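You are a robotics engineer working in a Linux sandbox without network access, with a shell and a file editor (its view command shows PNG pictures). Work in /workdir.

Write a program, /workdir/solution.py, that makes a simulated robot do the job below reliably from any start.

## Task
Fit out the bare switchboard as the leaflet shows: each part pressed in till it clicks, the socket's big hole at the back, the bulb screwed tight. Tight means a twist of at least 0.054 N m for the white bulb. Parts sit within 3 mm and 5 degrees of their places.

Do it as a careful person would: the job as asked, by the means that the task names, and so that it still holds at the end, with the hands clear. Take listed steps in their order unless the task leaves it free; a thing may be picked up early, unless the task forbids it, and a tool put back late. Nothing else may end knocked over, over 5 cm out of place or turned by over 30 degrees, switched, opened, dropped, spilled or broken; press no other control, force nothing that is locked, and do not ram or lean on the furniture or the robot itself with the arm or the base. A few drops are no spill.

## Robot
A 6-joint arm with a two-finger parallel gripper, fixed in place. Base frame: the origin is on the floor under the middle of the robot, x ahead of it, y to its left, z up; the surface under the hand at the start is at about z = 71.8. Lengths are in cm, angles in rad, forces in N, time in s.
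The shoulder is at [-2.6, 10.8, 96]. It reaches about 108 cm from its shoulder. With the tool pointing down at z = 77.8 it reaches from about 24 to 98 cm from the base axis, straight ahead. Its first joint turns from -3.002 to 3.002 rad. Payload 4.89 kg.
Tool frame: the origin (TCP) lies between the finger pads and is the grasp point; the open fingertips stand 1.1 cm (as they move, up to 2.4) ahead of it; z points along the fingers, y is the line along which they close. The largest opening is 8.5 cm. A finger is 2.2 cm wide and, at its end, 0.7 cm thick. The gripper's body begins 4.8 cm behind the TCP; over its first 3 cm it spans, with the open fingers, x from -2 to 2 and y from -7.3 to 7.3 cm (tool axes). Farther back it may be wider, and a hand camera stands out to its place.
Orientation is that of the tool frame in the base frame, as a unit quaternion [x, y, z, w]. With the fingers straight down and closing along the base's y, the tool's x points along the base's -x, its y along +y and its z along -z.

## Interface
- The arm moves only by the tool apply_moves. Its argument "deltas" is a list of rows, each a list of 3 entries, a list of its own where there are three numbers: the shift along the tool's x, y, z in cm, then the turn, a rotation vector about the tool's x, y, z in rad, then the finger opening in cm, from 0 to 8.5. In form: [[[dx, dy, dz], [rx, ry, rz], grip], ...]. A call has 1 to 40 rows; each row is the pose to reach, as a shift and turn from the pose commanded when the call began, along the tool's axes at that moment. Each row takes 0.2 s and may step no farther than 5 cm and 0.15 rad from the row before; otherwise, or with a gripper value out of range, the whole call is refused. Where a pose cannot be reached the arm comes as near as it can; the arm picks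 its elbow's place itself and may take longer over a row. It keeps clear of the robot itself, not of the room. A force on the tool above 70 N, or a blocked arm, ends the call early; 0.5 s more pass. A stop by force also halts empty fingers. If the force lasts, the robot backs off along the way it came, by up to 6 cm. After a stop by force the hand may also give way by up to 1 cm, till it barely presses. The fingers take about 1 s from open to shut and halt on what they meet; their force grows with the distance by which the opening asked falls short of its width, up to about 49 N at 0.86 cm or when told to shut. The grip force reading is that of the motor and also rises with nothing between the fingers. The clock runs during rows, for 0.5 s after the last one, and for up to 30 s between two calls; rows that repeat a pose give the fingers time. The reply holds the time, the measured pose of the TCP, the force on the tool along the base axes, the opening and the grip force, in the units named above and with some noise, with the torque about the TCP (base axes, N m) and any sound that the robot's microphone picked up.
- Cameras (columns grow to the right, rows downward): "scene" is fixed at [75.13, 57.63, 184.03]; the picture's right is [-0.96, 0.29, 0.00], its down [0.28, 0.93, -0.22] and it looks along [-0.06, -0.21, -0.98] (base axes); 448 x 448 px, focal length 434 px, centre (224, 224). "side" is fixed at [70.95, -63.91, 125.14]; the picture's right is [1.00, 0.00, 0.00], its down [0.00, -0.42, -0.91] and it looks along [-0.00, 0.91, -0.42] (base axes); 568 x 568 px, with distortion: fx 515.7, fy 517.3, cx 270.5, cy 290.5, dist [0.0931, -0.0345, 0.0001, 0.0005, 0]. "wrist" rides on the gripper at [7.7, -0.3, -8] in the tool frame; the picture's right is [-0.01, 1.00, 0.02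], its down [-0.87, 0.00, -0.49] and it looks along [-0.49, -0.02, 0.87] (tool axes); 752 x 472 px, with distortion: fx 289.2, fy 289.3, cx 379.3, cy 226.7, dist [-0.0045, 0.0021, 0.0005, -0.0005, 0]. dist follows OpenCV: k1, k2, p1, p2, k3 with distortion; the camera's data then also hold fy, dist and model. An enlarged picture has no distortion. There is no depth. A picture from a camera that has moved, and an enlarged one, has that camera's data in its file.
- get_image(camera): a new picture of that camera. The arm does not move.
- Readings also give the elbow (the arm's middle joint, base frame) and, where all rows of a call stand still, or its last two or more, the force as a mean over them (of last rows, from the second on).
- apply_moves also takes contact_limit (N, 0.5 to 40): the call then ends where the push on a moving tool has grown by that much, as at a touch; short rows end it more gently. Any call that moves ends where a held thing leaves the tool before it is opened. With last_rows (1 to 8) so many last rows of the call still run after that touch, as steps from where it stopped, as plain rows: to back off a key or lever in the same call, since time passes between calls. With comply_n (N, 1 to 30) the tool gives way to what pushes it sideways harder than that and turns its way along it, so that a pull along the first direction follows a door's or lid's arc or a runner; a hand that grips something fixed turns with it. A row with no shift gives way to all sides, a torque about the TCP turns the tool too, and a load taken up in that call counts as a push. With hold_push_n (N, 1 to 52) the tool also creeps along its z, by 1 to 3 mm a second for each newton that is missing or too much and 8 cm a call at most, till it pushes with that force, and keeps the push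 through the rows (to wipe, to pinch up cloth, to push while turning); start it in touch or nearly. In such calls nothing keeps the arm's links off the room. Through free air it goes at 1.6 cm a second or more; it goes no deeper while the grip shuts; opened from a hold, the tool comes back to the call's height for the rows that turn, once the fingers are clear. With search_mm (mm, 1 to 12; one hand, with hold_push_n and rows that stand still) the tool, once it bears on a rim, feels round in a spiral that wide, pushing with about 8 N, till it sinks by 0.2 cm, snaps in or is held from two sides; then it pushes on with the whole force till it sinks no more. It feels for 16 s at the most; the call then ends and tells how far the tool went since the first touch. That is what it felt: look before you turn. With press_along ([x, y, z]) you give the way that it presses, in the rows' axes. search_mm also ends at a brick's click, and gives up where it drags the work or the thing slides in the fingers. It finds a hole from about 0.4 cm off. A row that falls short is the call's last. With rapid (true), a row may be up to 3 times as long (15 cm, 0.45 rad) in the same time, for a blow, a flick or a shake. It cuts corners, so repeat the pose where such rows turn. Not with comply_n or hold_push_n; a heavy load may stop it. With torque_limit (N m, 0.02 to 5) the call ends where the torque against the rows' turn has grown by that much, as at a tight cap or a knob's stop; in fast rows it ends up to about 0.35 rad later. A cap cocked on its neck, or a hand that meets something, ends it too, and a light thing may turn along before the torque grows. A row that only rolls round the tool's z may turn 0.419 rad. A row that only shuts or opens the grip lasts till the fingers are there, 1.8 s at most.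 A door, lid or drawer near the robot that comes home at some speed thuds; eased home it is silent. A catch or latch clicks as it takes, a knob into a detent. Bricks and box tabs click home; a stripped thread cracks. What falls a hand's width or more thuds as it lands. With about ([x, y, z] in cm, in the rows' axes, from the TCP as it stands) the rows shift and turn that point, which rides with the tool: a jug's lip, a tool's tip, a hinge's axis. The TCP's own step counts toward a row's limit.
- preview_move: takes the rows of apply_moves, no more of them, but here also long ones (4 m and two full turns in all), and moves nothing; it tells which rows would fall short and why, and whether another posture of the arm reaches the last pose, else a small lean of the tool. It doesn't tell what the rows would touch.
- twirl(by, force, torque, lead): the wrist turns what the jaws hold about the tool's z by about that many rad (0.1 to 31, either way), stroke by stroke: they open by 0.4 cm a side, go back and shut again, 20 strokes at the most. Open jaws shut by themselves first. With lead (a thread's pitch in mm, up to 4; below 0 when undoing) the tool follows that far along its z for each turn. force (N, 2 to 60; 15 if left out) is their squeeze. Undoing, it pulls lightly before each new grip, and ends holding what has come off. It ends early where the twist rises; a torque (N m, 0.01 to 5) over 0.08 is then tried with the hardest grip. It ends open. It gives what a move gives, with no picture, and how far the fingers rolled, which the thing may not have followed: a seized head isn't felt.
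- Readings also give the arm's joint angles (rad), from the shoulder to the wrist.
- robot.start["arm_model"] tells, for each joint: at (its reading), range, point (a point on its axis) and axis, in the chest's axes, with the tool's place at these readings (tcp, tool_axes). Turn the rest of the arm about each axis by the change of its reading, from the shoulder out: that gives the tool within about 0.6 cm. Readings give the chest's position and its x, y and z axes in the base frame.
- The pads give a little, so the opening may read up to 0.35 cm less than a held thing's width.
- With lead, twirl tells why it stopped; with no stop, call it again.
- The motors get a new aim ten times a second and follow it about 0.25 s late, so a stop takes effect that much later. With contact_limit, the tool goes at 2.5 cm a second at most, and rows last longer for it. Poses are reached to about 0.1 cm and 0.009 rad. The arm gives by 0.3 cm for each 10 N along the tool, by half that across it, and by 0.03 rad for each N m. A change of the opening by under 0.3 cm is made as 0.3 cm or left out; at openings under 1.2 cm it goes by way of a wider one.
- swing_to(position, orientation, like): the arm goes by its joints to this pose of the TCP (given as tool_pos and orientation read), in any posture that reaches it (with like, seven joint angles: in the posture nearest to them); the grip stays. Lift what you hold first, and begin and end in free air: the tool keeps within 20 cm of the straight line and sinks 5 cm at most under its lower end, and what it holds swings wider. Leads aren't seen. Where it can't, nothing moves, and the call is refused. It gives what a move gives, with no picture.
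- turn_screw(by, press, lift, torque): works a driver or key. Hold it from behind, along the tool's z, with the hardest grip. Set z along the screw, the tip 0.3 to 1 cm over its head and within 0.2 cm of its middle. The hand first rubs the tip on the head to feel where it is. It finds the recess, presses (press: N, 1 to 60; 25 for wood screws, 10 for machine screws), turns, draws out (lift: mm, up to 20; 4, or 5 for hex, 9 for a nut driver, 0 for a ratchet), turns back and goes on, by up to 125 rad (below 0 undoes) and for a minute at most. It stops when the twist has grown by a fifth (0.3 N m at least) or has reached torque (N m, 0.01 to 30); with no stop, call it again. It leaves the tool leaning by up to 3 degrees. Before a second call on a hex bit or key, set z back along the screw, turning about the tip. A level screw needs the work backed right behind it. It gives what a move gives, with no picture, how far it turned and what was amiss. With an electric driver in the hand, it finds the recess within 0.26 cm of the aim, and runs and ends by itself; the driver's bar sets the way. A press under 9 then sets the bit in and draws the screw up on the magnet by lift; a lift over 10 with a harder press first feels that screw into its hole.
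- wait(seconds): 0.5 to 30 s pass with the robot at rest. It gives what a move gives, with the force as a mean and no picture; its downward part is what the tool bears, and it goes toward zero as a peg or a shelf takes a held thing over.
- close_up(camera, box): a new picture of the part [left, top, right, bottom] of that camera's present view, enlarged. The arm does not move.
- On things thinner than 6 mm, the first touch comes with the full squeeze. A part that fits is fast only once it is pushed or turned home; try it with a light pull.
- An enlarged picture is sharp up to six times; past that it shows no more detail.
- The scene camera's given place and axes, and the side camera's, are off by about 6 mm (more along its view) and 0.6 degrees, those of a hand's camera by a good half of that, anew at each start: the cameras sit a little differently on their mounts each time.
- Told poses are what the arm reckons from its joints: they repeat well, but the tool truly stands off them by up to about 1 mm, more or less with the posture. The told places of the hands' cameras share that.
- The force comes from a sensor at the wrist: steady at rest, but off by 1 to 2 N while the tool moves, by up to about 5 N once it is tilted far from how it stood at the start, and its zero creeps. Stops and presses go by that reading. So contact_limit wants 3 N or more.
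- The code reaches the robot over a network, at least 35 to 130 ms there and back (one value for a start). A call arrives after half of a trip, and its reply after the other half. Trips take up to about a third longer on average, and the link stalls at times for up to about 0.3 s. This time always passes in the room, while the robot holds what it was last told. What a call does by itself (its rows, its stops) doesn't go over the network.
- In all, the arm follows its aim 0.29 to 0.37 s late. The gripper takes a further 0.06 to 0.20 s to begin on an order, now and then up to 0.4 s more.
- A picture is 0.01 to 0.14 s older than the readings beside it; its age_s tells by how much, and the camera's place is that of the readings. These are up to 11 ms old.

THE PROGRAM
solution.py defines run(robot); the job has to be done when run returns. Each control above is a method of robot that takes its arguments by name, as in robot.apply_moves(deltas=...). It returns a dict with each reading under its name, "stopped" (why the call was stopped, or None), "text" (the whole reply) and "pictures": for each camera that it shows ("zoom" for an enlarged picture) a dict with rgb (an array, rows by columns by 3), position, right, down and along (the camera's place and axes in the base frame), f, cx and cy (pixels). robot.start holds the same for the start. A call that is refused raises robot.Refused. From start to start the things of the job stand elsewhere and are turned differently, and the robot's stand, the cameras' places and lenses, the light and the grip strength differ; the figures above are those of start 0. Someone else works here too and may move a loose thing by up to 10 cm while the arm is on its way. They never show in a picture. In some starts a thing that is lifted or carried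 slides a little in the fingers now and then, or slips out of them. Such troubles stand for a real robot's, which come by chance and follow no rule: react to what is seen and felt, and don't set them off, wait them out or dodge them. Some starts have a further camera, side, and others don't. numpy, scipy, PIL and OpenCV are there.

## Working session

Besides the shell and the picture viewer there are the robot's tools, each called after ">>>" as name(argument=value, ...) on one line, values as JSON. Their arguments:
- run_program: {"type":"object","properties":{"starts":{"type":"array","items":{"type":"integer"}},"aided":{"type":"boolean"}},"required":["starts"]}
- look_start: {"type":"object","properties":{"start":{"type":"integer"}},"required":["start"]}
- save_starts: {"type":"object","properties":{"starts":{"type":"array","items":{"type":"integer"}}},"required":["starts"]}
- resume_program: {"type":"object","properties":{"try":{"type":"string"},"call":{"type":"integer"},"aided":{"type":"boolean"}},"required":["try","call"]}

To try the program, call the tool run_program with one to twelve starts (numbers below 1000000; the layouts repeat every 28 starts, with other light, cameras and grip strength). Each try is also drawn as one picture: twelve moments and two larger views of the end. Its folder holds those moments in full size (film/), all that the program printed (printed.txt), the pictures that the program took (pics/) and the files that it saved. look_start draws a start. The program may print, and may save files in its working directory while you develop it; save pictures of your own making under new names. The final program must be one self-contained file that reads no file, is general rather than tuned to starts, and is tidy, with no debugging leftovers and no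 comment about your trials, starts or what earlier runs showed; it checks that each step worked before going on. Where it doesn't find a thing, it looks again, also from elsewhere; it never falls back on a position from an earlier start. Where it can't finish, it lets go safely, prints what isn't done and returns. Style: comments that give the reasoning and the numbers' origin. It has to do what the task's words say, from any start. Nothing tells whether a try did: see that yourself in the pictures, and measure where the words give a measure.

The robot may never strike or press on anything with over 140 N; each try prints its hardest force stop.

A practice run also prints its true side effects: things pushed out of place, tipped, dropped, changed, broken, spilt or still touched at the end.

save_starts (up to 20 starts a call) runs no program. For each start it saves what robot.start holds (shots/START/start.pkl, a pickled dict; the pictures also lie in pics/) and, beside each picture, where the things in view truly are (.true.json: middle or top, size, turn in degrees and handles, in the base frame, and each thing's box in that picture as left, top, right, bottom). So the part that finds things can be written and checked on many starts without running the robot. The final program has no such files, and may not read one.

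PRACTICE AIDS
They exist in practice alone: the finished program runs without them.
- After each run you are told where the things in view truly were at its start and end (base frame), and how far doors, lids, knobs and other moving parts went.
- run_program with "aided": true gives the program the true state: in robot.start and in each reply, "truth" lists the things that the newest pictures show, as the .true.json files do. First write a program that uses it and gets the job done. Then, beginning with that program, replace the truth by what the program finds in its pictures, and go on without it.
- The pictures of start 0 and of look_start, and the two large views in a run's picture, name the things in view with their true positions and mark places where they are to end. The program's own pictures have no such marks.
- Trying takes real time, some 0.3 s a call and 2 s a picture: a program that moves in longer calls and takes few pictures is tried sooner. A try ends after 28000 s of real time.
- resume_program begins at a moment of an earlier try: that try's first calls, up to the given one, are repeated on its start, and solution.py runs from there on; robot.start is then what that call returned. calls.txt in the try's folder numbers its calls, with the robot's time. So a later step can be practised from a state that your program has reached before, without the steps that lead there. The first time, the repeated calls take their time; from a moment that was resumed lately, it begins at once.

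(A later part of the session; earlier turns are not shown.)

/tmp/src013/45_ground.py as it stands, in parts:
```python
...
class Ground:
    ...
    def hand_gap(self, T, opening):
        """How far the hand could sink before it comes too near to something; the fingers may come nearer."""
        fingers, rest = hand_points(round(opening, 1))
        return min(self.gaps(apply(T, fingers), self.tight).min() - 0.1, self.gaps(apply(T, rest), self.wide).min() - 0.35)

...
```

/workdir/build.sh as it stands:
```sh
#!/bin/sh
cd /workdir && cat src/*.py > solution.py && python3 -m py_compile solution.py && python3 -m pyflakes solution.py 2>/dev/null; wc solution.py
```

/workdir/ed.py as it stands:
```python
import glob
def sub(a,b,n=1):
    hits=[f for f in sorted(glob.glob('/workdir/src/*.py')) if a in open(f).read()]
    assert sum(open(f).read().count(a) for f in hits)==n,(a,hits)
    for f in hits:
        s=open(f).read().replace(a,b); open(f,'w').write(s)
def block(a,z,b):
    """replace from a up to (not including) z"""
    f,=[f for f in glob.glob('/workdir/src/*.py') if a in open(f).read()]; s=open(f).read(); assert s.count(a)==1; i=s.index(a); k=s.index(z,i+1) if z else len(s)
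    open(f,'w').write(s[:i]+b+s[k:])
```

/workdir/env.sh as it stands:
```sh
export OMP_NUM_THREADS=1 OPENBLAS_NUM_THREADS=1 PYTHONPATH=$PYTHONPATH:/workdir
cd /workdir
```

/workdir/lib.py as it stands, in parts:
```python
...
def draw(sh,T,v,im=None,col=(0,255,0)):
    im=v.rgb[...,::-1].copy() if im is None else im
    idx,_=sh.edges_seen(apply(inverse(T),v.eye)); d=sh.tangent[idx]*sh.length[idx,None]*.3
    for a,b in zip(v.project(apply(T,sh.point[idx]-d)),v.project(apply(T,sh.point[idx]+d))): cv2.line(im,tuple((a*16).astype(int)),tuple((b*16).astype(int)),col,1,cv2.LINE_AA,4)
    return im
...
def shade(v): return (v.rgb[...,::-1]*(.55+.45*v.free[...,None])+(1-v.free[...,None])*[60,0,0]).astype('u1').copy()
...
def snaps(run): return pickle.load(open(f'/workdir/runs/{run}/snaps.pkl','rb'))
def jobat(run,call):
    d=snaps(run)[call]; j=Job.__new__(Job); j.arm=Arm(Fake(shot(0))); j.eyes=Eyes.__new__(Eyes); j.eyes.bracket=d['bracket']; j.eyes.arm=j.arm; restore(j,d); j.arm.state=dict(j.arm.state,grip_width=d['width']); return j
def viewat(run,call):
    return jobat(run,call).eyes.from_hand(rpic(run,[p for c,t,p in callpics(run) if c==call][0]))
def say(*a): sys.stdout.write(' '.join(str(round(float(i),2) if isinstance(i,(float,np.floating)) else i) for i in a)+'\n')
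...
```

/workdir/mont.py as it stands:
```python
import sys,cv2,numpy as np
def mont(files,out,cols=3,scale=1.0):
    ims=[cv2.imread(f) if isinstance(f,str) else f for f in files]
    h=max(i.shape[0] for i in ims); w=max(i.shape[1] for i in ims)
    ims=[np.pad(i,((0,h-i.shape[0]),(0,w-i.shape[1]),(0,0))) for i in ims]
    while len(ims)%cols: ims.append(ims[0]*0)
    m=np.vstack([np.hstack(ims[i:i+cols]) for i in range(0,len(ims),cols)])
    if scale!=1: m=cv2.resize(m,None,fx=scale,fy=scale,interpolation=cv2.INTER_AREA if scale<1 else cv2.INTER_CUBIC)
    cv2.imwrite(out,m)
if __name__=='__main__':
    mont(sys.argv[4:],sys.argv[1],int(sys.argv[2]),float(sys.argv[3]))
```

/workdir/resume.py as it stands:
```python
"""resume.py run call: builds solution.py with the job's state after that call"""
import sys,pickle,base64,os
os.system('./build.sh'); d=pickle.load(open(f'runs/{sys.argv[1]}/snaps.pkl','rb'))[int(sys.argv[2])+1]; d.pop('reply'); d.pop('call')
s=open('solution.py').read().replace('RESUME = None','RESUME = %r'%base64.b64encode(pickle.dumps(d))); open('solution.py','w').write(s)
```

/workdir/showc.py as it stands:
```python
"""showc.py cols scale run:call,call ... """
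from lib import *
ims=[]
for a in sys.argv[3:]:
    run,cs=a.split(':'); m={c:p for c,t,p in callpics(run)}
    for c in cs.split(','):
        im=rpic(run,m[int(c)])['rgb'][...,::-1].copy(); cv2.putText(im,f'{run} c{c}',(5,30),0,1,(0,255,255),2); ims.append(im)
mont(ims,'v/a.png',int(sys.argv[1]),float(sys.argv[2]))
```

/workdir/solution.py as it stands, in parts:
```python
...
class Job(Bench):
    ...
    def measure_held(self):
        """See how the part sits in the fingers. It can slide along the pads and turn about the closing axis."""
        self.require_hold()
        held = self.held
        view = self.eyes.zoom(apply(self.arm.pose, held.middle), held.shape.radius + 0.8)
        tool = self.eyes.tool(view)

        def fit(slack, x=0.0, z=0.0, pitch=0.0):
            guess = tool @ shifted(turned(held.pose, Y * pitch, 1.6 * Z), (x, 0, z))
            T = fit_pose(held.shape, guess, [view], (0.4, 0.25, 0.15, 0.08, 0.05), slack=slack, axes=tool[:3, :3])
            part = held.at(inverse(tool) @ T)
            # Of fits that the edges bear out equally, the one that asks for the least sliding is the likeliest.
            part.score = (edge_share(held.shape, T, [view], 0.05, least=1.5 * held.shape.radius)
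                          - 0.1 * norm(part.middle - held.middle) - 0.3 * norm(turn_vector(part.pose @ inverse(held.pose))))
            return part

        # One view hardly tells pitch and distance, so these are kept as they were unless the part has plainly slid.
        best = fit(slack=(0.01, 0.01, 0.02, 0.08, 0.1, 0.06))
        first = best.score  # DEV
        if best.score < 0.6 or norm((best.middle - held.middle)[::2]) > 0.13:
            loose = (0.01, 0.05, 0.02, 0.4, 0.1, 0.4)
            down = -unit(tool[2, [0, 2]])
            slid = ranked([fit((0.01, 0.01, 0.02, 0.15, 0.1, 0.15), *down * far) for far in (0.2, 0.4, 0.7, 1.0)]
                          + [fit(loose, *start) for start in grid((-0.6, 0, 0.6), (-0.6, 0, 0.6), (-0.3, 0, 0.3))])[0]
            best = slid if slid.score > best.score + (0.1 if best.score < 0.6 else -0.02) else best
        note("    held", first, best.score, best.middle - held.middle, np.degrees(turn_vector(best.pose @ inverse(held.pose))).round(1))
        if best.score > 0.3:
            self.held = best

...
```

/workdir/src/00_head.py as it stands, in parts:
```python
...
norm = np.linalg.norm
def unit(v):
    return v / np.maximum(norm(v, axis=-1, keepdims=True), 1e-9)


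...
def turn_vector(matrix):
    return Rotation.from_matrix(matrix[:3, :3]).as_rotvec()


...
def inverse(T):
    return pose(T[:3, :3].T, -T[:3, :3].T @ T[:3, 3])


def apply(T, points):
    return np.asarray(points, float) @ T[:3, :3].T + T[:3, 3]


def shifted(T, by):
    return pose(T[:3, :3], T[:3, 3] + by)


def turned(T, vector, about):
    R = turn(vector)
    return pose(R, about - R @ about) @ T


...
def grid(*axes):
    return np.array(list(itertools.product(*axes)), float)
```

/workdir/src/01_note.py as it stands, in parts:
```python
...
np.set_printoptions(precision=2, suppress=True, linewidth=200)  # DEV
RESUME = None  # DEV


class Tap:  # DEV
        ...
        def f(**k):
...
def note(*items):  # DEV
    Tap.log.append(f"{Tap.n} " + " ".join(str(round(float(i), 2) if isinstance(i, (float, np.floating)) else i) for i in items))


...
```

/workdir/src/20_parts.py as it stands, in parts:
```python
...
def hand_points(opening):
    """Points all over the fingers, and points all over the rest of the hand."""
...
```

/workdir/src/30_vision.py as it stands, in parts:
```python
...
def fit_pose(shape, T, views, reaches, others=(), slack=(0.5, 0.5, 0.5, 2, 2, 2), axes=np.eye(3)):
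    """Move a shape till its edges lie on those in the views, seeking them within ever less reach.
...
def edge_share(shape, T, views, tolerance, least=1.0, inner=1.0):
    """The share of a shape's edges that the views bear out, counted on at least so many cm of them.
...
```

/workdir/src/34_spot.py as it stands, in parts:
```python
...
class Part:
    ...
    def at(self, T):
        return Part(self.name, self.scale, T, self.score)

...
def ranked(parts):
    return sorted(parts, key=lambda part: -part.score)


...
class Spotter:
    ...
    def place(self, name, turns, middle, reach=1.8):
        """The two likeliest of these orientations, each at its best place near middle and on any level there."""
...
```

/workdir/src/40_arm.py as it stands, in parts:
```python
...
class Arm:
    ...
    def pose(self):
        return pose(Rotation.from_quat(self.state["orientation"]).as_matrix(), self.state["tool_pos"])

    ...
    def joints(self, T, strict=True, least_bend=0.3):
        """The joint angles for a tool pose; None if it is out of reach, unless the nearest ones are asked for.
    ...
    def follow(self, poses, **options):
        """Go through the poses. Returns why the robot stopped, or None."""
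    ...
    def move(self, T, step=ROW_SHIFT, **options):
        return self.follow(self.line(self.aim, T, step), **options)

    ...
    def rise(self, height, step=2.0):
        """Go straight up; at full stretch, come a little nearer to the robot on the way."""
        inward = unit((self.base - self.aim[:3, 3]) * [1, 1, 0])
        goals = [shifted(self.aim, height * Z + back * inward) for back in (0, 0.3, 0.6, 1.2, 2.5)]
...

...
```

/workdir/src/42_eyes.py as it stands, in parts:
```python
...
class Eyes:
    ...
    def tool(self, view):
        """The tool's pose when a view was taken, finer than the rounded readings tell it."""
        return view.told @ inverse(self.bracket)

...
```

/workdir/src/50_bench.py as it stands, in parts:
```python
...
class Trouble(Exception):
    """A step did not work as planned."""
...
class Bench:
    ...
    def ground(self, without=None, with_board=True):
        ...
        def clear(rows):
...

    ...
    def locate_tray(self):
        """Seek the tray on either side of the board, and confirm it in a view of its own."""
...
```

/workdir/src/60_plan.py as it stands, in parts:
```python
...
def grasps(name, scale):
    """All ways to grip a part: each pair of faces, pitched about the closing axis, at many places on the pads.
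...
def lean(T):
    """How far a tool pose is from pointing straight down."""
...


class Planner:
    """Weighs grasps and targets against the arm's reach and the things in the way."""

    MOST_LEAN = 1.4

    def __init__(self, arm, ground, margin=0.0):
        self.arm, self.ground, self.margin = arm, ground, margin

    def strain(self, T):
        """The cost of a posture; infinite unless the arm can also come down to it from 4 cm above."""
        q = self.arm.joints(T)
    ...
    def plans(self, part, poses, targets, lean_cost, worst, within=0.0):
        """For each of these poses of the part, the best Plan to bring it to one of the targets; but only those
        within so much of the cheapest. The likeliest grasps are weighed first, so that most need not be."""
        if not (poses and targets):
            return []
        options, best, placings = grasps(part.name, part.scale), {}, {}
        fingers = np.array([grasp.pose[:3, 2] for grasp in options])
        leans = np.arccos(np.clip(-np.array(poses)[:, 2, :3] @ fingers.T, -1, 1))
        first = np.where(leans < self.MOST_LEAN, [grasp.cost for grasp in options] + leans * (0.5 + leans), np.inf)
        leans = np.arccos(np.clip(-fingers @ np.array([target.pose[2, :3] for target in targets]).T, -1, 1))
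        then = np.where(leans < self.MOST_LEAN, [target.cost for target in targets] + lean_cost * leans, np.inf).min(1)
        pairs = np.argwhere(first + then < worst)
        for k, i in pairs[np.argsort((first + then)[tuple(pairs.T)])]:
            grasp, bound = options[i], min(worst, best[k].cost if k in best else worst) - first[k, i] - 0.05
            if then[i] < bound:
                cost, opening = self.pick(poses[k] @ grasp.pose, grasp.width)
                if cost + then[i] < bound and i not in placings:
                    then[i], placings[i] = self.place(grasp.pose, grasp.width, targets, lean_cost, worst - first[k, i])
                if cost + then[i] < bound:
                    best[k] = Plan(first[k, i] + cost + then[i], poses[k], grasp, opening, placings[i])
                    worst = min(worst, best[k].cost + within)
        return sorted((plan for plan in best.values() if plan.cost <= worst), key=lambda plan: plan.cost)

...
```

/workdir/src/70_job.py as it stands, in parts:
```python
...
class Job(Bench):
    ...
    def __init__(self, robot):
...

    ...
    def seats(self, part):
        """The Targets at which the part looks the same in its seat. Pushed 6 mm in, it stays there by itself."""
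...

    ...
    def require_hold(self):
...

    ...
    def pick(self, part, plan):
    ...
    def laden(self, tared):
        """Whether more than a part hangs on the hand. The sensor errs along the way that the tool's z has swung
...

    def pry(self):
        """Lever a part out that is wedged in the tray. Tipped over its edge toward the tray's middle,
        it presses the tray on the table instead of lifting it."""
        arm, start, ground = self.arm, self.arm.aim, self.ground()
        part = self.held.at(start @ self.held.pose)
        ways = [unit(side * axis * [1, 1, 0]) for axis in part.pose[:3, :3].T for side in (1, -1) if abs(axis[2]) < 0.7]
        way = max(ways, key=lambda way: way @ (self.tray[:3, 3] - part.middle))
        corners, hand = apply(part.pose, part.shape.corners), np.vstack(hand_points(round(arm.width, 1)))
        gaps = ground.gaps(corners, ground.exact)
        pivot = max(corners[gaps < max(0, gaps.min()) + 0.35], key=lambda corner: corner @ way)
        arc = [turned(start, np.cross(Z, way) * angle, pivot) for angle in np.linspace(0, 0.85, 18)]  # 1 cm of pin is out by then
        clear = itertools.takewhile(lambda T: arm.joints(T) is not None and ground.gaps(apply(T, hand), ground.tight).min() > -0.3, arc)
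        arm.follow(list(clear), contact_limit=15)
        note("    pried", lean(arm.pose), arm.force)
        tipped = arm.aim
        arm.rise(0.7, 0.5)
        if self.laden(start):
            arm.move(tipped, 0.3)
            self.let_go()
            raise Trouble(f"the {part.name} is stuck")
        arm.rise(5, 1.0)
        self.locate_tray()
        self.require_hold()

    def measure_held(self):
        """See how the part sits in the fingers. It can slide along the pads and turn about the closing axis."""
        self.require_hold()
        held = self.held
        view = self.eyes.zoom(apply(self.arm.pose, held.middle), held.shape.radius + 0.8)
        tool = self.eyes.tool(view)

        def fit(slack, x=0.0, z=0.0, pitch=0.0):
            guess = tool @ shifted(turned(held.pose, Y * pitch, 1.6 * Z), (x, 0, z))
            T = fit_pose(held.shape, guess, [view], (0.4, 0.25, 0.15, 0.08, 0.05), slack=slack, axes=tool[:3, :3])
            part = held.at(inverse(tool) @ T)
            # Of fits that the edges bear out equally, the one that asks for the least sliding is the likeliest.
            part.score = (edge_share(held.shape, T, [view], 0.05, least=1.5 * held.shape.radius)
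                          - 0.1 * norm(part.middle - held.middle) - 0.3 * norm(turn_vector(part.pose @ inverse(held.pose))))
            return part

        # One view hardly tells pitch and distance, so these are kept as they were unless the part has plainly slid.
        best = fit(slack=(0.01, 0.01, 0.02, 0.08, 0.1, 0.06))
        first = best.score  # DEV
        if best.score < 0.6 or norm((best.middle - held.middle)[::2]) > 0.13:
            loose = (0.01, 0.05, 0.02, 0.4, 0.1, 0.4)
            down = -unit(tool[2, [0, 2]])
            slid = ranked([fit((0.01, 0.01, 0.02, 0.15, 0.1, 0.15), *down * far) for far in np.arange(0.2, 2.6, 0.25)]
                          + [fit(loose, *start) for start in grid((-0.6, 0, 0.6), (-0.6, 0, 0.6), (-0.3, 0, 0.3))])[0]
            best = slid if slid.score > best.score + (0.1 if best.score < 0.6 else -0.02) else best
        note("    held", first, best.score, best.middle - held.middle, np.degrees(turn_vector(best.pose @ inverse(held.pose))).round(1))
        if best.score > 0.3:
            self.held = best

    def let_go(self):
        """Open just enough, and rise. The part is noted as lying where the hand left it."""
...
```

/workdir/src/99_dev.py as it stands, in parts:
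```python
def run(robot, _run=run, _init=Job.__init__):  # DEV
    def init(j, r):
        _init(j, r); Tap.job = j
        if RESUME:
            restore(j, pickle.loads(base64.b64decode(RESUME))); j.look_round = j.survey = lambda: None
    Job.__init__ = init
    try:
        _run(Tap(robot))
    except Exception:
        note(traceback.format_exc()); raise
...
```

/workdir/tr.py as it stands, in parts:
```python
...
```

View /workdir/v/a.png

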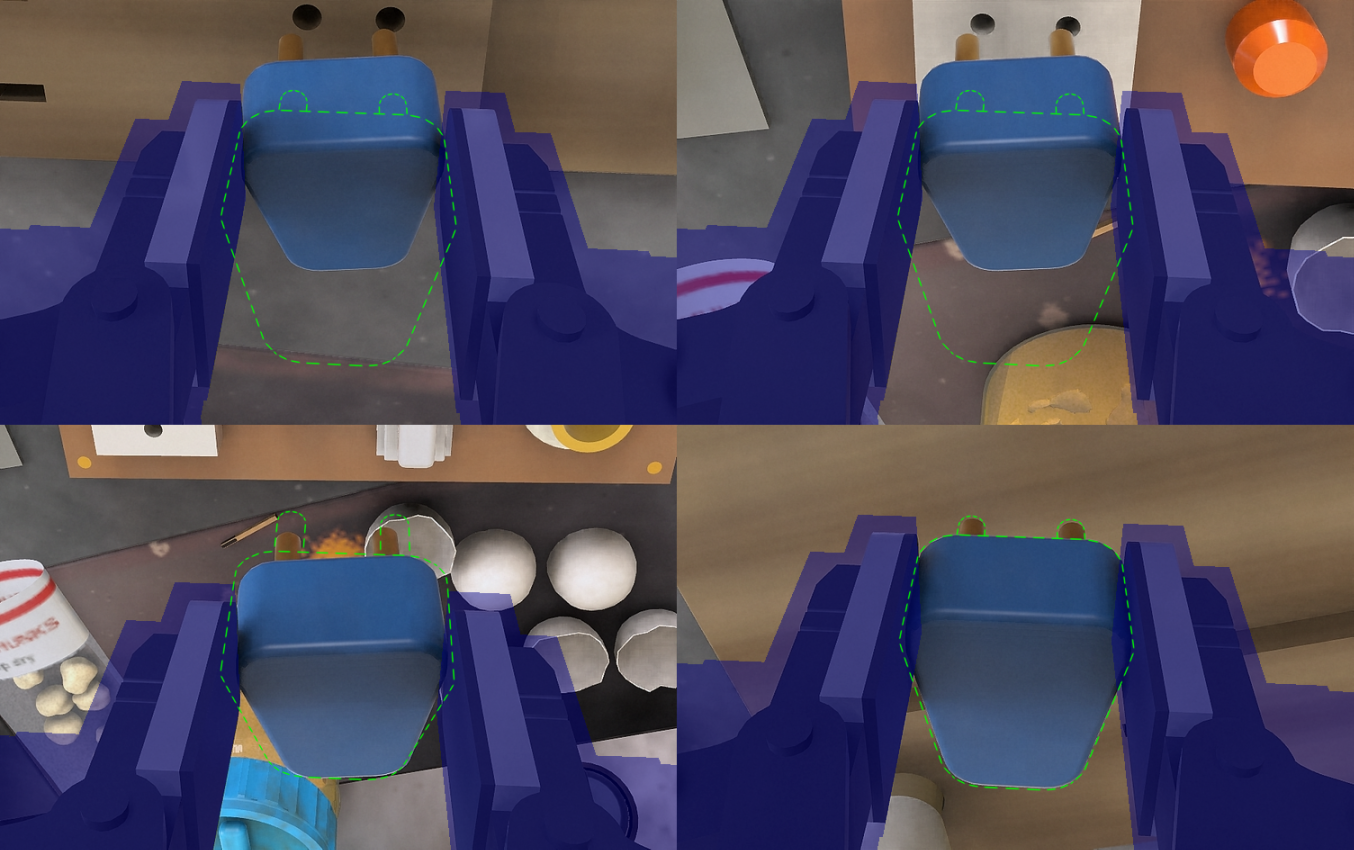

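```bash
cd /workdir; . ./env.sh; grep -c "1.3, 1.6" src/70_job.py; python - <<'EOF'
from ed import *
sub('''for far in (0.2, 0.4, 0.7, 1.0)]''','''for far in np.arange(0.2, 2.6, 0.25)]''')
EOF
cat > exp/h.py <<'EOF'
from lib import *
import os
rows=[]
for d in sorted(glob.glob('runs/01[3457]_*')):
    if not os.path.exists(d+'/log.txt'): continue
    run=os.path.basename(d); S=None
    for l in open(d+'/log.txt'):
        m=re.match(r'(\d+) +held (\S+) (\S+) \[(.*?)\] \[(.*?)\]',l)
        if m: rows.append((run,int(m.group(1)),float(m.group(2)),float(m.group(3)),np.array(m.group(4).split(),float),np.array(m.group(5).split(),float)))
say(len(rows),np.percentile([r[3] for r in rows],[0,1,2,5,10,50]))
for r in rows:
    if r[2]<0.55 or norm(r[4])>0.15:
        j=jobat(r[0],r[1]); v=viewat(r[0],r[1]); j.require_hold=lambda:None; j.eyes.zoom=lambda *a:v; Tap.log.clear(); j.measure_held()
        say(*r,j.held.name,'->',Tap.log[-1][10:])
EOF
python exp/h.py
```

```text
0
1201 [0.16 0.62 0.67 0.73 0.77 0.9 ]
013_start10 218 0.53 0.72 [0.04 0.03 0.15] [0.  0.4 0.1] white switch ->  0.53 0.72 [0.04 0.03 0.15] [0.  0.4 0.1]
013_start10 338 0.36 0.59 [0.66 0.01 0.68] [ -0.  -17.4   0. ] fuse carrier ->  0.36 0.7 [0.79 0.01 0.86] [ 0.  -0.  -0.2]
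013_start26 306 0.49 0.82 [-0.03 -0.01  0.39] [-0.  -0.   0.1] red switch ->  0.49 0.82 [-0.03 -0.01  0.39] [-0.  -0.   0.1]
013_start26 504 0.52 0.93 [ 0.    0.   -0.17] [0.  0.3 0. ] bulb ->  0.52 0.93 [ 0.    0.   -0.17] [0.  0.3 0. ]
013_start4 84 0.4 0.87 [-0.   0.   0.4] [-0.   0.1  0. ] socket ->  0.4 0.87 [-0.01  0.    0.41] [-0.  0.  0.]
013_start4 165 0.22 0.94 [ 0.09 -0.    0.29] [0.  0.4 0. ] pilot lamp ->  0.22 0.94 [ 0.09 -0.    0.29] [0.  0.4 0. ]
014_start0 115 0.33 0.88 [ 0.05 -0.    0.32] [ 0.   0.6 -0.1] fuse base ->  0.33 0.88 [ 0.05 -0.    0.32] [ 0.   0.6 -0.1]
014_start10 284 0.5 0.89 [0.01 0.01 0.29] [ 0.  -1.2  0. ] white switch ->  0.5 0.89 [0.01 0.01 0.29] [ 0.  -1.2  0. ]
014_start23 135 0.31 0.9 [0.02 0.01 0.4 ] [-0.  -0.8  0. ] fuse base ->  0.31 0.9 [0.02 0.01 0.4 ] [-0.  -0.8  0. ]
014_start23 242 0.22 0.75 [-0.06 -0.    0.63] [-0. -0. -0.] white switch ->  0.22 0.75 [-0.06 -0.    0.63] [-0. -0. -0.]
014_start23 350 0.44 0.79 [-0.05 -0.01  0.51] [-0.  0. -0.] fuse carrier ->  0.44 0.79 [-0.05 -0.01  0.51] [-0.  0. -0.]
014_start23 449 0.23 0.92 [-0.06  0.    0.45] [-0.  -0.1  0. ] adaptor ->  0.23 0.92 [-0.04  0.    0.43] [-0.  0.  0.]
014_start26 328 0.16 0.88 [-0.03 -0.01  0.64] [-0.  -0.4  0.1] regulator ->  0.16 0.88 [-0.03 -0.01  0.64] [-0.  -0.4  0.1]
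014_start9 88 0.06 0.89 [-0.01 -0.01  0.73] [-0.   1.2 -0. ] socket ->  0.06 0.89 [-0.01 -0.01  0.73] [-0.   1.2 -0. ]
014_start9 196 0.53 0.81 [-0.01 -0.02  0.39] [-0.   0.  -0.1] white switch ->  0.53 0.81 [-0.02 -0.02  0.4 ] [-0.  0. -0.]
014_start9 198 0.24 0.77 [-0.03  0.    0.47] [-0.  -0.1 -0. ] white switch ->  0.24 0.78 [-0.01  0.    0.45] [-0.  0. -0.]
014_start9 405 0.2 0.88 [-0.04 -0.01  0.37] [-0.   0.   0.1] adaptor ->  0.2 0.88 [-0.05 -0.01  0.39] [-0.  -0.2  0. ]
015_start71 394 0.42 0.79 [-0.03  0.01  0.71] [ 0. -0.  0.] fuse carrier ->  0.42 0.79 [-0.03  0.01  0.71] [ 0. -0.  0.]
015_start74 564 0.12 0.82 [-0.06  0.01  0.54] [ 0.   0.1 -0. ] adaptor ->  0.12 0.82 [-0.06  0.01  0.54] [ 0.   0.1 -0. ]
017_start87 148 0.59 0.86 [-0.   -0.    0.22] [-0.  -0.2  0. ] fuse base ->  0.59 0.86 [-0.   -0.    0.22] [-0.  -0.2  0. ]
017_start87 258 0.45 0.73 [-0.02  0.    0.37] [-0. -0. -0.] white switch ->  0.45 0.72 [-0.02  0.    0.37] [-0.  -0.1 -0. ]
017_start88 106 0.13 0.87 [-0.02  0.    0.69] [-0.  1.  0.] socket ->  0.13 0.87 [-0.02  0.    0.69] [-0.  1.  0.]
017_start88 135 0.37 0.84 [-0.03  0.    0.36] [ 0.  -0.1 -0. ] fuse base ->  0.37 0.84 [-0.03  0.    0.36] [ 0.  -0.1 -0. ]
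017_start88 493 0.16 0.16 [0.   0.01 0.  ] [ 0.  0. -0.] adaptor ->  0.16 0.29 [ 0.   -0.01  1.7 ] [ 0. -0. -0.]
017_start88 496 0.06 0.3 [ 0.8  -0.02  1.04] [ 0.  17.9 -0. ] adaptor ->  0.06 0.32 [ 0.   -0.    1.69] [ 0.   0.  -0.1]
017_start88 503 0.51 0.51 [ 0.01 -0.01  0.  ] [-0.  0.  0.] adaptor ->  0.51 0.51 [ 0.01 -0.01  0.  ] [-0.  0.  0.]
017_start88 505 0.37 0.37 [ 0.   -0.01  0.  ] [-0.  0.  0.] adaptor ->  0.37 0.37 [ 0.   -0.01  0.  ] [-0.  0.  0.]
017_start88 512 0.49 0.49 [-0. -0.  0.] [-0.  0.  0.] adaptor ->  0.49 0.49 [-0. -0.  0.] [-0.  0.  0.]
017_start88 514 0.39 0.39 [-0.01 -0.02 -0.  ] [-0.  0. -0.] adaptor ->  0.39 0.39 [-0.01 -0.02 -0.  ] [-0.  0. -0.]
017_start88 521 0.5 0.5 [ 0. -0.  0.] [ 0.  0. -0.] adaptor ->  0.5 0.5 [ 0. -0.  0.] [ 0.  0. -0.]
017_start88 523 0.46 0.46 [ 0.01 -0.    0.  ] [-0.  0. -0.] adaptor ->  0.46 0.46 [ 0.01 -0.    0.  ] [-0.  0. -0.]
017_start97 271 0.52 0.78 [-0.03  0.    0.36] [-0.   0.   0.1] white switch ->  0.52 0.78 [-0.04  0.    0.37] [-0.   0.   0.1]
017_start97 440 0.22 0.91 [-0.04  0.01  0.4 ] [-0.   0.   0.1] adaptor ->  0.22 0.9 [-0.05  0.    0.42] [-0.   0.   0.1]
```

```bash
cd /workdir; . ./env.sh; cat > exp/h2.py <<'EOF'
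from lib import *
run='017_start88'; ims=[]
for c in (493,496):
    j=jobat(run,c); v=viewat(run,c); tool=j.eyes.tool(v)
    for slack in ((0.01, 0.01, 0.02, 0.15, 0.1, 0.15),(0.03, 0.01, 0.05, 0.15, 0.1, 0.15),(0.03, 0.05, 0.05, 0.4, 0.1, 0.4),(0.2, 0.2, 0.2, 1, 1, 1)):
      for far in (1.7,1.95):
        T=fit_pose(j.held.shape,tool@shifted(j.held.pose,far*Z),[v],(0.4, 0.25, 0.15, 0.08, 0.05),slack=slack,axes=tool[:3,:3])
        P=inverse(tool)@T
        say(c,slack,edge_share(j.held.shape,T,[v],.05,least=1.5*j.held.shape.radius),apply(P,j.held.shape.middle)-j.held.middle,np.degrees(turn_vector(P@inverse(j.held.pose))))
      if c==493: ims.append(draw(j.held.shape,T,v,shade(v)))
mont(ims,'v/a.png',2,0.9)
EOF
python exp/h2.py
```

```text
493 (0.01, 0.01, 0.02, 0.15, 0.1, 0.15) 0.46 [ 0.01 -0.01  1.7 ] [ 0.   -0.   -0.04]
493 (0.01, 0.01, 0.02, 0.15, 0.1, 0.15) 0.44 [-0.04  0.    1.93] [ 0.01  0.01 -0.02]
493 (0.03, 0.01, 0.05, 0.15, 0.1, 0.15) 0.46 [ 0.01 -0.01  1.7 ] [ 0.01 -0.   -0.19]
493 (0.03, 0.01, 0.05, 0.15, 0.1, 0.15) 0.46 [-0.05  0.    1.92] [ 0.07  0.01 -0.1 ]
493 (0.03, 0.05, 0.05, 0.4, 0.1, 0.4) 0.47 [0.03 0.   1.73] [ 0.07 -0.   -0.19]
493 (0.03, 0.05, 0.05, 0.4, 0.1, 0.4) 0.48 [-0.06  0.01  1.89] [ 0.11  0.06 -0.22]
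493 (0.2, 0.2, 0.2, 1, 1, 1) 0.86 [ 0.04 -0.02  1.93] [ 3.72 10.   -2.62]
493 (0.2, 0.2, 0.2, 1, 1, 1) 0.87 [ 0.02 -0.02  1.95] [ 3.62 10.09 -2.75]
496 (0.01, 0.01, 0.02, 0.15, 0.1, 0.15) 0.5 [-0.   -0.    1.69] [ 0.01  0.   -0.07]
496 (0.01, 0.01, 0.02, 0.15, 0.1, 0.15) 0.45 [-0.04 -0.    1.91] [-0.    0.01  0.01]
496 (0.03, 0.01, 0.05, 0.15, 0.1, 0.15) 0.51 [-0.    0.    1.69] [ 0.1   0.   -0.38]
496 (0.03, 0.01, 0.05, 0.15, 0.1, 0.15) 0.46 [-0.05  0.01  1.91] [ 0.04  0.01 -0.04]
496 (0.03, 0.05, 0.05, 0.4, 0.1, 0.4) 0.5 [0.01 0.   1.68] [ 0.1   0.   -0.39]
496 (0.03, 0.05, 0.05, 0.4, 0.1, 0.4) 0.47 [-0.07  0.01  1.88] [ 0.14  0.07 -0.32]
496 (0.2, 0.2, 0.2, 1, 1, 1) 0.92 [ 0.06 -0.    1.88] [ 3.37 10.19 -2.89]
496 (0.2, 0.2, 0.2, 1, 1, 1) 0.91 [ 0.05 -0.    1.9 ] [ 3.42 10.07 -2.79]
```

```bash
cd /workdir; . ./env.sh; python - <<'EOF'
from ed import *
block('''        def fit(slack, x=0.0, z=0.0, pitch=0.0):''','''        note("    held", first''','''        def fit(guess, slack):
            T = fit_pose(held.shape, tool @ guess, [view], (0.4, 0.25, 0.15, 0.08, 0.05), slack=slack, axes=tool[:3, :3])
            part = held.at(inverse(tool) @ T)
            # Of fits that the edges bear out equally, the one that asks for the least sliding is the likeliest.
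            part.score = (edge_share(held.shape, T, [view], 0.05, least=1.5 * held.shape.radius)
                          - 0.1 * norm(part.middle - held.middle) - 0.3 * norm(turn_vector(part.pose @ inverse(held.pose))))
            return part

        # One view hardly tells pitch and distance, so these are kept as they were unless the part has plainly slid.
        best = fit(held.pose, (0.01, 0.01, 0.02, 0.08, 0.1, 0.06))
        first = best.score  # DEV
        if best.score < 0.6 or norm((best.middle - held.middle)[::2]) > 0.13:
            down = -unit(tool[2, :3] * [1, 0, 1])
            slid = ranked([fit(shifted(held.pose, far * down), (0.01, 0.01, 0.02, 0.15, 0.1, 0.15)) for far in np.arange(0.2, 2.6, 0.25)]
                          + [fit(shifted(turned(held.pose, Y * pitch, 1.6 * Z), (x, 0, z)), (0.01, 0.05, 0.02, 0.4, 0.1, 0.4))
                             for x, z, pitch in grid((-0.6, 0, 0.6), (-0.6, 0, 0.6), (-0.3, 0, 0.3))])[0]
            best = slid if slid.score > best.score + (0.1 if best.score < 0.6 else -0.02) else best
        if best.score < 0.5:  # held by its very edge, it can hang askew in any way
            askew = fit(best.pose, (0.2, 0.2, 0.2, 1, 1, 1))
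            best = askew if askew.score > best.score + 0.15 else best
''')
EOF
python exp/h.py | awk -F'->' '{split($1,a," "); print a[1],a[2],a[4],"->",$2}' | tail -16
```

```text
015_start71 394 0.79 ->   0.42 0.79 [-0.03  0.01  0.71] [ 0. -0.  0.]
015_start74 564 0.82 ->   0.12 0.82 [-0.06  0.01  0.54] [ 0.   0.1 -0. ]
017_start87 148 0.86 ->   0.59 0.86 [-0.   -0.    0.22] [-0.  -0.2  0. ]
017_start87 258 0.73 ->   0.45 0.72 [-0.02  0.    0.37] [-0.  -0.1 -0. ]
017_start88 106 0.87 ->   0.13 0.87 [-0.02  0.    0.69] [-0.  1.  0.]
017_start88 135 0.84 ->   0.37 0.84 [-0.03  0.    0.36] [ 0.  -0.1 -0. ]
017_start88 493 0.16 ->   0.16 0.61 [ 0.03 -0.02  1.93] [ 3.8  9.9 -2.5]
017_start88 496 0.3 ->   0.06 0.67 [ 0.06 -0.    1.88] [ 3.4 10.2 -2.8]
017_start88 503 0.51 ->   0.51 0.51 [ 0.01 -0.01  0.  ] [-0.  0.  0.]
017_start88 505 0.37 ->   0.37 0.79 [-0.58  0.02  0.68] [ 3.2 -2.9 -3.1]
017_start88 512 0.49 ->   0.49 0.76 [-0.53  0.03  0.64] [ 2.7 -2.8 -3.3]
017_start88 514 0.39 ->   0.39 0.8 [-0.58  0.03  0.67] [ 3.1 -2.8 -3.2]
017_start88 521 0.5 ->   0.5 0.79 [-0.53  0.06  0.64] [ 2.6 -3.4 -3.2]
017_start88 523 0.46 ->   0.46 0.8 [-0.6   0.06  0.71] [ 2.4 -4.1 -3.6]
017_start97 271 0.78 ->   0.52 0.78 [-0.04  0.    0.37] [-0.   0.   0.1]
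017_start97 440 0.91 ->   0.22 0.9 [-0.05  0.    0.42] [-0.   0.   0.1]
```

```bash
cd /workdir; . ./env.sh; cat > exp/g.py <<'EOF'
from lib import *
for run,c in (('017_start118',375),('017_start90',394)):
    j=jobat(run,c); part=[p for p in j.loose if p.name=='fuse carrier'][0]; g=j.ground(part); pl=Planner(j.arm,g)
    say(run,[ (apply(inverse(j.tray),c)).round(1) for c in j.clutter])
    n=0
    for gr in sorted(grasps(part.name,j.scale),key=lambda g:g.cost+lean(g.pose)):
        if gr.width<2 and n<6:
            T=part.pose@gr.pose; n+=1
            say(gr.width,gr.cost,np.degrees(lean(T)),g.hand_gap(T,gr.width),pl.pick(T,gr.width),pl.place(gr.pose,gr.width,j.seats(part),3.5)[0],j.arm.joints(T))
for run,a,b in (('017_start118',379,389),('017_start118',402,408),('017_start90',398,410)):
    S=snaps(run)
    for c in range(a,b+1):
        r=S[c]['reply']; say(run,c,np.array(r['tool_pos']),np.array(r['contact_force']),np.array(r['ft_torque']),r['grip_width'],len(S[c]['call'][1].get('deltas',[])))
EOF
python exp/g.py; python showc.py 2 0.8 017_start118:395,397,399 017_start90:420
```

```text
017_start118 [array([-3.1, 23.5,  1.8]), array([-13.2,  23.5,   1.8])]
1.51 0.0 0.09 0.8 (inf, np.float64(2.71214)) 0.01 None
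1.51 0.0 0.09 0.8 (inf, np.float64(2.71214)) 0.01 None
1.51 0.17 0.09 1.0 (inf, np.float64(2.71214)) 0.01 None
1.51 0.17 0.09 1.0 (inf, np.float64(2.71214)) 0.01 None
1.51 0.25 6.09 0.89 (inf, np.float64(2.71214)) 0.38 None
1.51 0.25 5.91 0.89 (np.float64(0.521461743828874), np.float64(2.71214)) 0.38 [ 0.74  1.34  0.    0.33  1.68  1.47 -1.54]
017_start90 [array([-3. , 23.6,  1.8]), array([-13.2,  24.4,   1.8])]
1.52 0.0 0.0 0.85 (inf, np.float64(2.7155)) 0.02 None
1.52 0.0 0.0 0.85 (inf, np.float64(2.7155)) 0.02 None
1.52 0.17 0.0 1.05 (inf, np.float64(2.7155)) 0.02 None
1.52 0.17 0.0 1.05 (inf, np.float64(2.7155)) 0.02 None
1.52 0.25 6.0 0.93 (np.float64(0.5298195527539641), np.float64(2.7155)) 0.38 [0.74 1.34 0.   0.34 1.68 1.47 1.6 ]
1.52 0.25 6.0 0.93 (inf, np.float64(2.7155)) 0.38 None
017_start118 379 [61.66 72.55 77.24] [-0.2 -0.3  0.3] [0.08 0.03 0.03] 4.32 2
017_start118 380 [61.75 72.64 78.79] [ 0.5  0.  -5.1] [ 0.31 -0.02 -0.06] 4.32 4
017_start118 381 [61.72 72.65 78.88] [ 1.2  0.  -4.1] [ 0.27  0.1  -0.07] 4.32 3
017_start118 382 [61.65 72.53 77.25] [-0.4 -0.6 -2.2] [0.14 0.19 0.  ] 4.32 6
017_start118 383 [59.58 70.72 77.1 ] [ 1.6 -1.4  3.9] [0.08 0.4  0.12] 4.32 18
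017_start118 384 [59.62 70.83 77.51] [ 1.2 -0.5 -4.1] [0.   0.24 0.1 ] 4.36 2
017_start118 385 [59.64 70.83 77.54] [ 1.  -0.7 -4. ] [-0.06  0.19  0.05] 4.36 3
017_start118 386 [59.66 70.82 77.16] [0.3 0.  3. ] [ 0.    0.09 -0.12] 4.36 3
017_start118 387 [59.66 70.87 77.17] [ 1.1 -0.1 -0.1] [0.04 0.12 0.13] 5.12 2
017_start118 388 [59.67 70.82 78.79] [ 1.2 -0.7  0. ] [0.08 0.14 0.18] 5.12 3
017_start118 389 [59.66 70.82 81.82] [ 1.4 -0.7  0.1] [0.07 0.16 0.19] 5.12 2
017_start118 402 [61.04 71.92 77.72] [0.5 0.  2.5] [-0.15 -0.06 -0.06] 1.52 2
017_start118 403 [61.   71.86 79.21] [-0.5 -1.  -3.9] [-0.11  0.01 -0.12] 1.52 4
017_start118 404 [61.   71.86 79.2 ] [-0.2 -0.6 -4.1] [-0.08  0.   -0.11] 1.52 3
017_start118 405 [61.01 71.89 77.71] [ 0.7  1.3 -1.7] [-0.14 -0.07  0.09] 1.52 6
017_start118 406 [59.16 70.25 77.  ] [ 1.5 -0.4  0.7] [0.03 0.15 0.24] 1.56 16
017_start118 407 [59.2  70.27 77.6 ] [ 1.5 -0.9 -0.8] [0.09 0.12 0.27] 1.52 2
017_start118 408 [59.2  70.25 82.61] [ 1.2 -0.8 -1.1] [0.11 0.06 0.22] 1.52 6
017_start90 398 [61.68 72.53 77.34] [0.3 0.  0.7] [ 0.01 -0.02  0.01] 4.31 2
017_start90 399 [61.77 72.65 78.89] [ 0.4  0.1 -4.5] [ 0.32  0.   -0.08] 4.31 4
017_start90 400 [61.75 72.61 78.89] [-0.7  0.4 -4.4] [ 0.31  0.16 -0.2 ] 4.31 3
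017_start90 401 [61.71 72.57 77.37] [ 0.4  0.3 -1.3] [ 0.01  0.14 -0.02] 4.31 6
017_start90 402 [59.68 70.74 77.19] [ 0.8 -2.4  5.3] [ 0.39  0.47 -0.04] 4.31 18
017_start90 403 [59.67 70.87 77.53] [-2.3  0.9 -3.8] [-0.12 -0.08 -0.37] 4.36 2
017_start90 404 [59.68 70.88 77.54] [-2.3  0.5 -3.4] [-0.3  -0.12 -0.4 ] 4.36 3
017_start90 405 [59.68 70.87 77.29] [-2.6  0.5  4. ] [-0.19 -0.27 -0.3 ] 4.36 3
017_start90 406 [59.69 70.88 77.3 ] [-1.5  0.5  2.8] [-0.17 -0.22 -0.32] 4.36 3
017_start90 407 [59.7  70.87 77.3 ] [-1.1  3.2  1.8] [-0.17 -0.21 -0.3 ] 4.36 3
017_start90 408 [59.69 70.86 77.3 ] [-1.2  0.1  0.3] [-0.04 -0.11 -0.14] 5.13 2
017_start90 409 [59.69 70.86 79.15] [-1.1  0.6  0. ] [-0.07 -0.12 -0.19] 5.13 3
017_start90 410 [59.68 70.88 82.12] [-1.4  0.3 -0.2] [-0.03 -0.18 -0.18] 5.13 2
```

View /workdir/v/a.png

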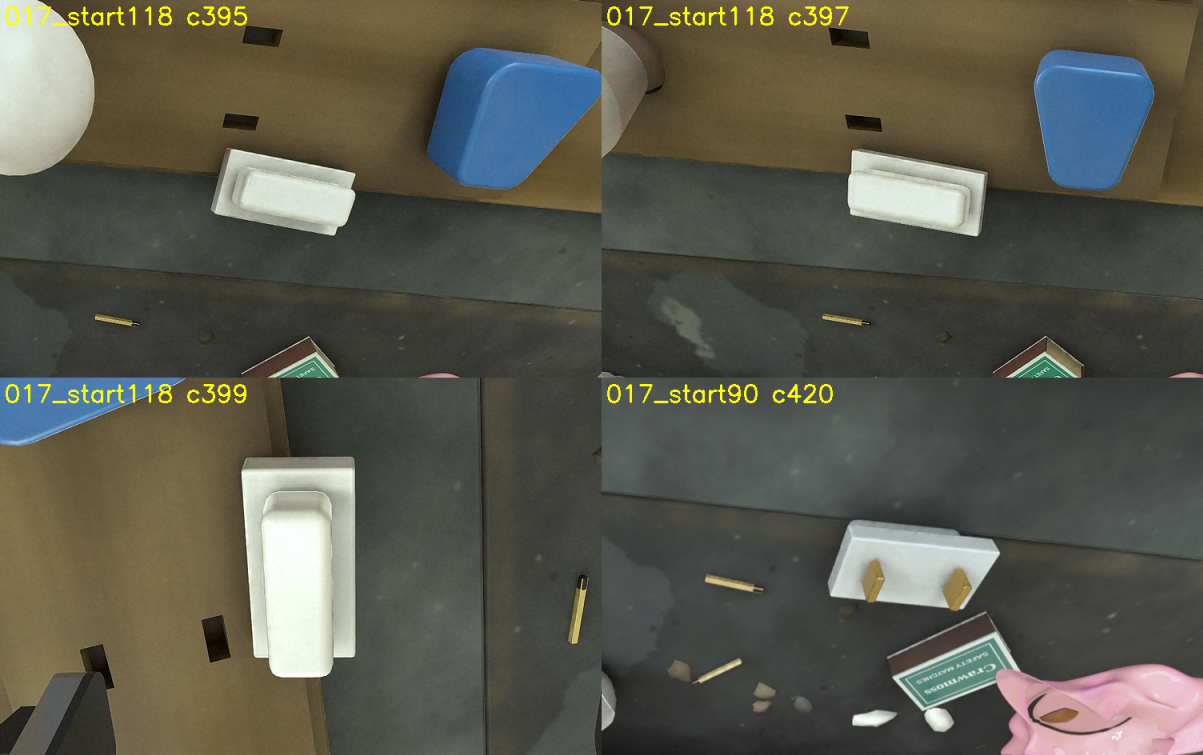

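```bash
cd /workdir; . ./env.sh; python - <<'EOF'
from ed import *
block('''    def pry(self):''','''    def measure_held(self):''','''    def pry(self):
        """Lever a part out that is wedged in the tray. Tipped over its edge toward the tray's middle,
        it presses the tray on the table instead of lifting it."""
        arm, start, ground = self.arm, self.arm.aim, self.ground()
        part = self.held.at(start @ self.held.pose)
        inward = unit((self.tray[:3, 3] - part.middle) * [1, 1, 0])
        if abs(start[:3, 1] @ inward) < 0.6:  # about the closing axis, it might merely turn between the pads
            plan = Planner(arm, ground, closing=inward).plan(part, self.seats(part), self.SEAT_LEAN)
            if plan:
                return self.pick(self.let_go(), plan)
        ways = [unit(side * axis * [1, 1, 0]) for axis in part.pose[:3, :3].T for side in (1, -1) if abs(axis[2]) < 0.7]
        way = max(ways, key=lambda way: way @ inward)
        corners, hand = apply(part.pose, part.shape.corners), np.vstack(hand_points(round(arm.width, 1)))
        gaps = ground.gaps(corners, ground.exact)
        pivot = max(corners[gaps < max(0, gaps.min()) + 0.35], key=lambda corner: corner @ way)
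        arc = list(itertools.takewhile(  # a pin 1 cm long is out after about 0.8 rad
            lambda T: arm.joints(T, least_bend=0.15) is not None and ground.gaps(apply(T, hand), ground.tight).min() > -0.2,
            [turned(start, np.cross(Z, way) * angle, pivot) for angle in np.linspace(0.05, 1, 20)]))
        arm.follow(arc, contact_limit=20)
        note("    pried", len(arc), lean(arm.pose), arm.force, arm.state["stopped"])
        tipped = arm.aim
        arm.rise(1.2, 0.5)
        if self.laden(start):
            arm.move(tipped, 0.3)
            arm.move(start, 0.2, contact_limit=20)  # let go under strain, it would spring away
            self.let_go()
            raise Trouble(f"the {part.name} is stuck")
        arm.rise(5, 1.0)
        self.locate_tray()
        self.require_hold()

''')
sub('''    """Weighs grasps and targets against the arm's reach and the things in the way."""
''','''    """Weighs grasps and targets against the arm's reach and the things in the way. margin is the room
    that the hand has to spare as it grips; closing, if given, is the way along which the fingers are to close."""
''')
sub('''    def __init__(self, arm, ground, margin=0.0):
        self.arm, self.ground, self.margin = arm, ground, margin
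''','''    def __init__(self, arm, ground, margin=0.0, closing=None):
        self.arm, self.ground, self.margin, self.closing = arm, ground, margin, closing
''')
sub('''        leans = np.arccos(np.clip(-fingers @ np.array(''','''        if self.closing is not None:
            first[abs(self.closing @ np.array(poses)[:, :3, :3] @ np.array([grasp.pose[:3, 1] for grasp in options]).T) < 0.7] = np.inf
        leans = np.arccos(np.clip(-fingers @ np.array(''')
sub('''j.look_round = j.survey = lambda: None
''','''j.look_round = j.survey = lambda: None
            if ONE_STEP:
                def one(f=j.fit_next): f(); raise Trouble("dev stop")
                j.fit_next = one
''')
sub('''RESUME = None  # DEV
''','''RESUME = None  # DEV
ONE_STEP = True  # DEV
''')
EOF
python resume.py 017_start118 370
```

```text
  2176  14531 117240 solution.py
```

>>> resume_program(try="017_start118", call=370)

```text
start 118: the simulator could not run this start; take another
```

```bash
cd /workdir; . ./env.sh; ls runs | tail -3; df -h /workdir /tmp | cat; python resume.py 017_start90 389
```

```text
017_start88
017_start90
017_start97
Filesystem      Size  Used Avail Use% Mounted on
/dev/vda        252G  5.5G   76G   7% /
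/dev/vda        252G  5.5G   76G   7% /
  2176  14531 117240 solution.py
```

>>> resume_program(try="017_start90", call=389)

```text
start 90: the program crashed; ended at 765 s after 87 calls; force stops 0; side effects: none; picture: runs/019_start90/film.png
truly, at the start (base frame, cm): bare switchboard middle [77.5, 44.0, 74.4], turned -45.0 degrees; bulb holder middle [47.0, 58.0, 75.3], turned -146.0 degrees; three-pin module middle [48.9, 80.9, 74.7], turned 36.0 degrees; china fuse base middle [50.8, 67.7, 74.5], turned -134.0 degrees; pilot lamp middle [36.0, 65.6, 74.2], turned -93.0 degrees; white switch middle [35.8, 69.7, 74.7], turned -122.0 degrees; white switch middle [56.1, 50.1, 74.7], turned -122.0 degrees; fan regulator middle [42.9, 75.8, 74.9], turned -29.0 degrees; red switch middle [56.1, 61.8, 74.7], turned 56.0 degrees; china fuse carrier middle [62.0, 72.8, 74.8], turned 40.0 degrees; regulator knob middle [40.8, 63.7, 74.1], turned -113.0 degrees; blue adaptor middle [54.6, 74.6, 75.0], turned -45.0 degrees; white bulb middle [66.4, 62.7, 77.0], turned 12.0 degrees
truly, at the end (base frame, cm): bare switchboard middle [74.7, 38.7, 74.4], turned -40.0 degrees; bulb holder middle [70.0, 47.4, 77.3], turned -171.0 degrees; three-pin module middle [84.1, 35.7, 76.7], turned -40.0 degrees; china fuse base middle [75.4, 43.0, 76.4], turned 140.0 degrees; pilot lamp middle [79.2, 39.8, 76.6], turned 93.0 degrees; white switch middle [67.6, 39.0, 76.6], turned -40.0 degrees; white switch middle [63.6, 42.3, 76.6], turned -40.0 degrees; fan regulator middle [73.2, 34.4, 76.8], turned 50.0 degrees; red switch middle [79.0, 29.5, 76.6], turned 140.0 degrees; china fuse carrier middle [75.4, 42.9, 78.5], turned 141.0 degrees; regulator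 knob middle [40.8, 63.0, 74.1], turned -113.0 degrees; blue adaptor middle [56.7, 73.1, 75.7], turned -109.0 degrees; white bulb middle [65.5, 55.3, 75.2], turned 10.0 degrees; eggshell half middle [85.5, 56.0, 73.4], turned -59.0 degrees; blue jar lid middle [100.8, 53.0, 84.1], turned -32.0 degrees; eggshell half middle [92.4, 58.2, 73.4], turned 158.0 degrees
truly, parts that move: power key slides from 0 (shut) to 2 (open) mm: -0 at the start, -0 to -0 on the way, -0 at the end; matchbox tray slides from 0 (shut) to 34 (open) mm: 0 at the start, 0 to 0 on the way, 0 at the end
Trying again: the fuse carrier has slipped out of the fingers.
Looking for the fuse carrier.
Giving up: dev stop.
Not fitted: knob, adaptor, bulb.
Traceback (most recent call last):
  File "solution.py", line 2176, in run
    open("log.txt", "w").write("\n".join(Tap.log) + "\n"); pickle.dump(Tap.snaps, open("snaps.pkl", "wb"))
                                                           ~~~~~~~~~~~^^^^^^^^^^^^^^^^^^^^^^^^^^^^^^^^^^^^
AttributeError: Can't get local object 'run.<locals>.init.<locals>.<lambda>'
```

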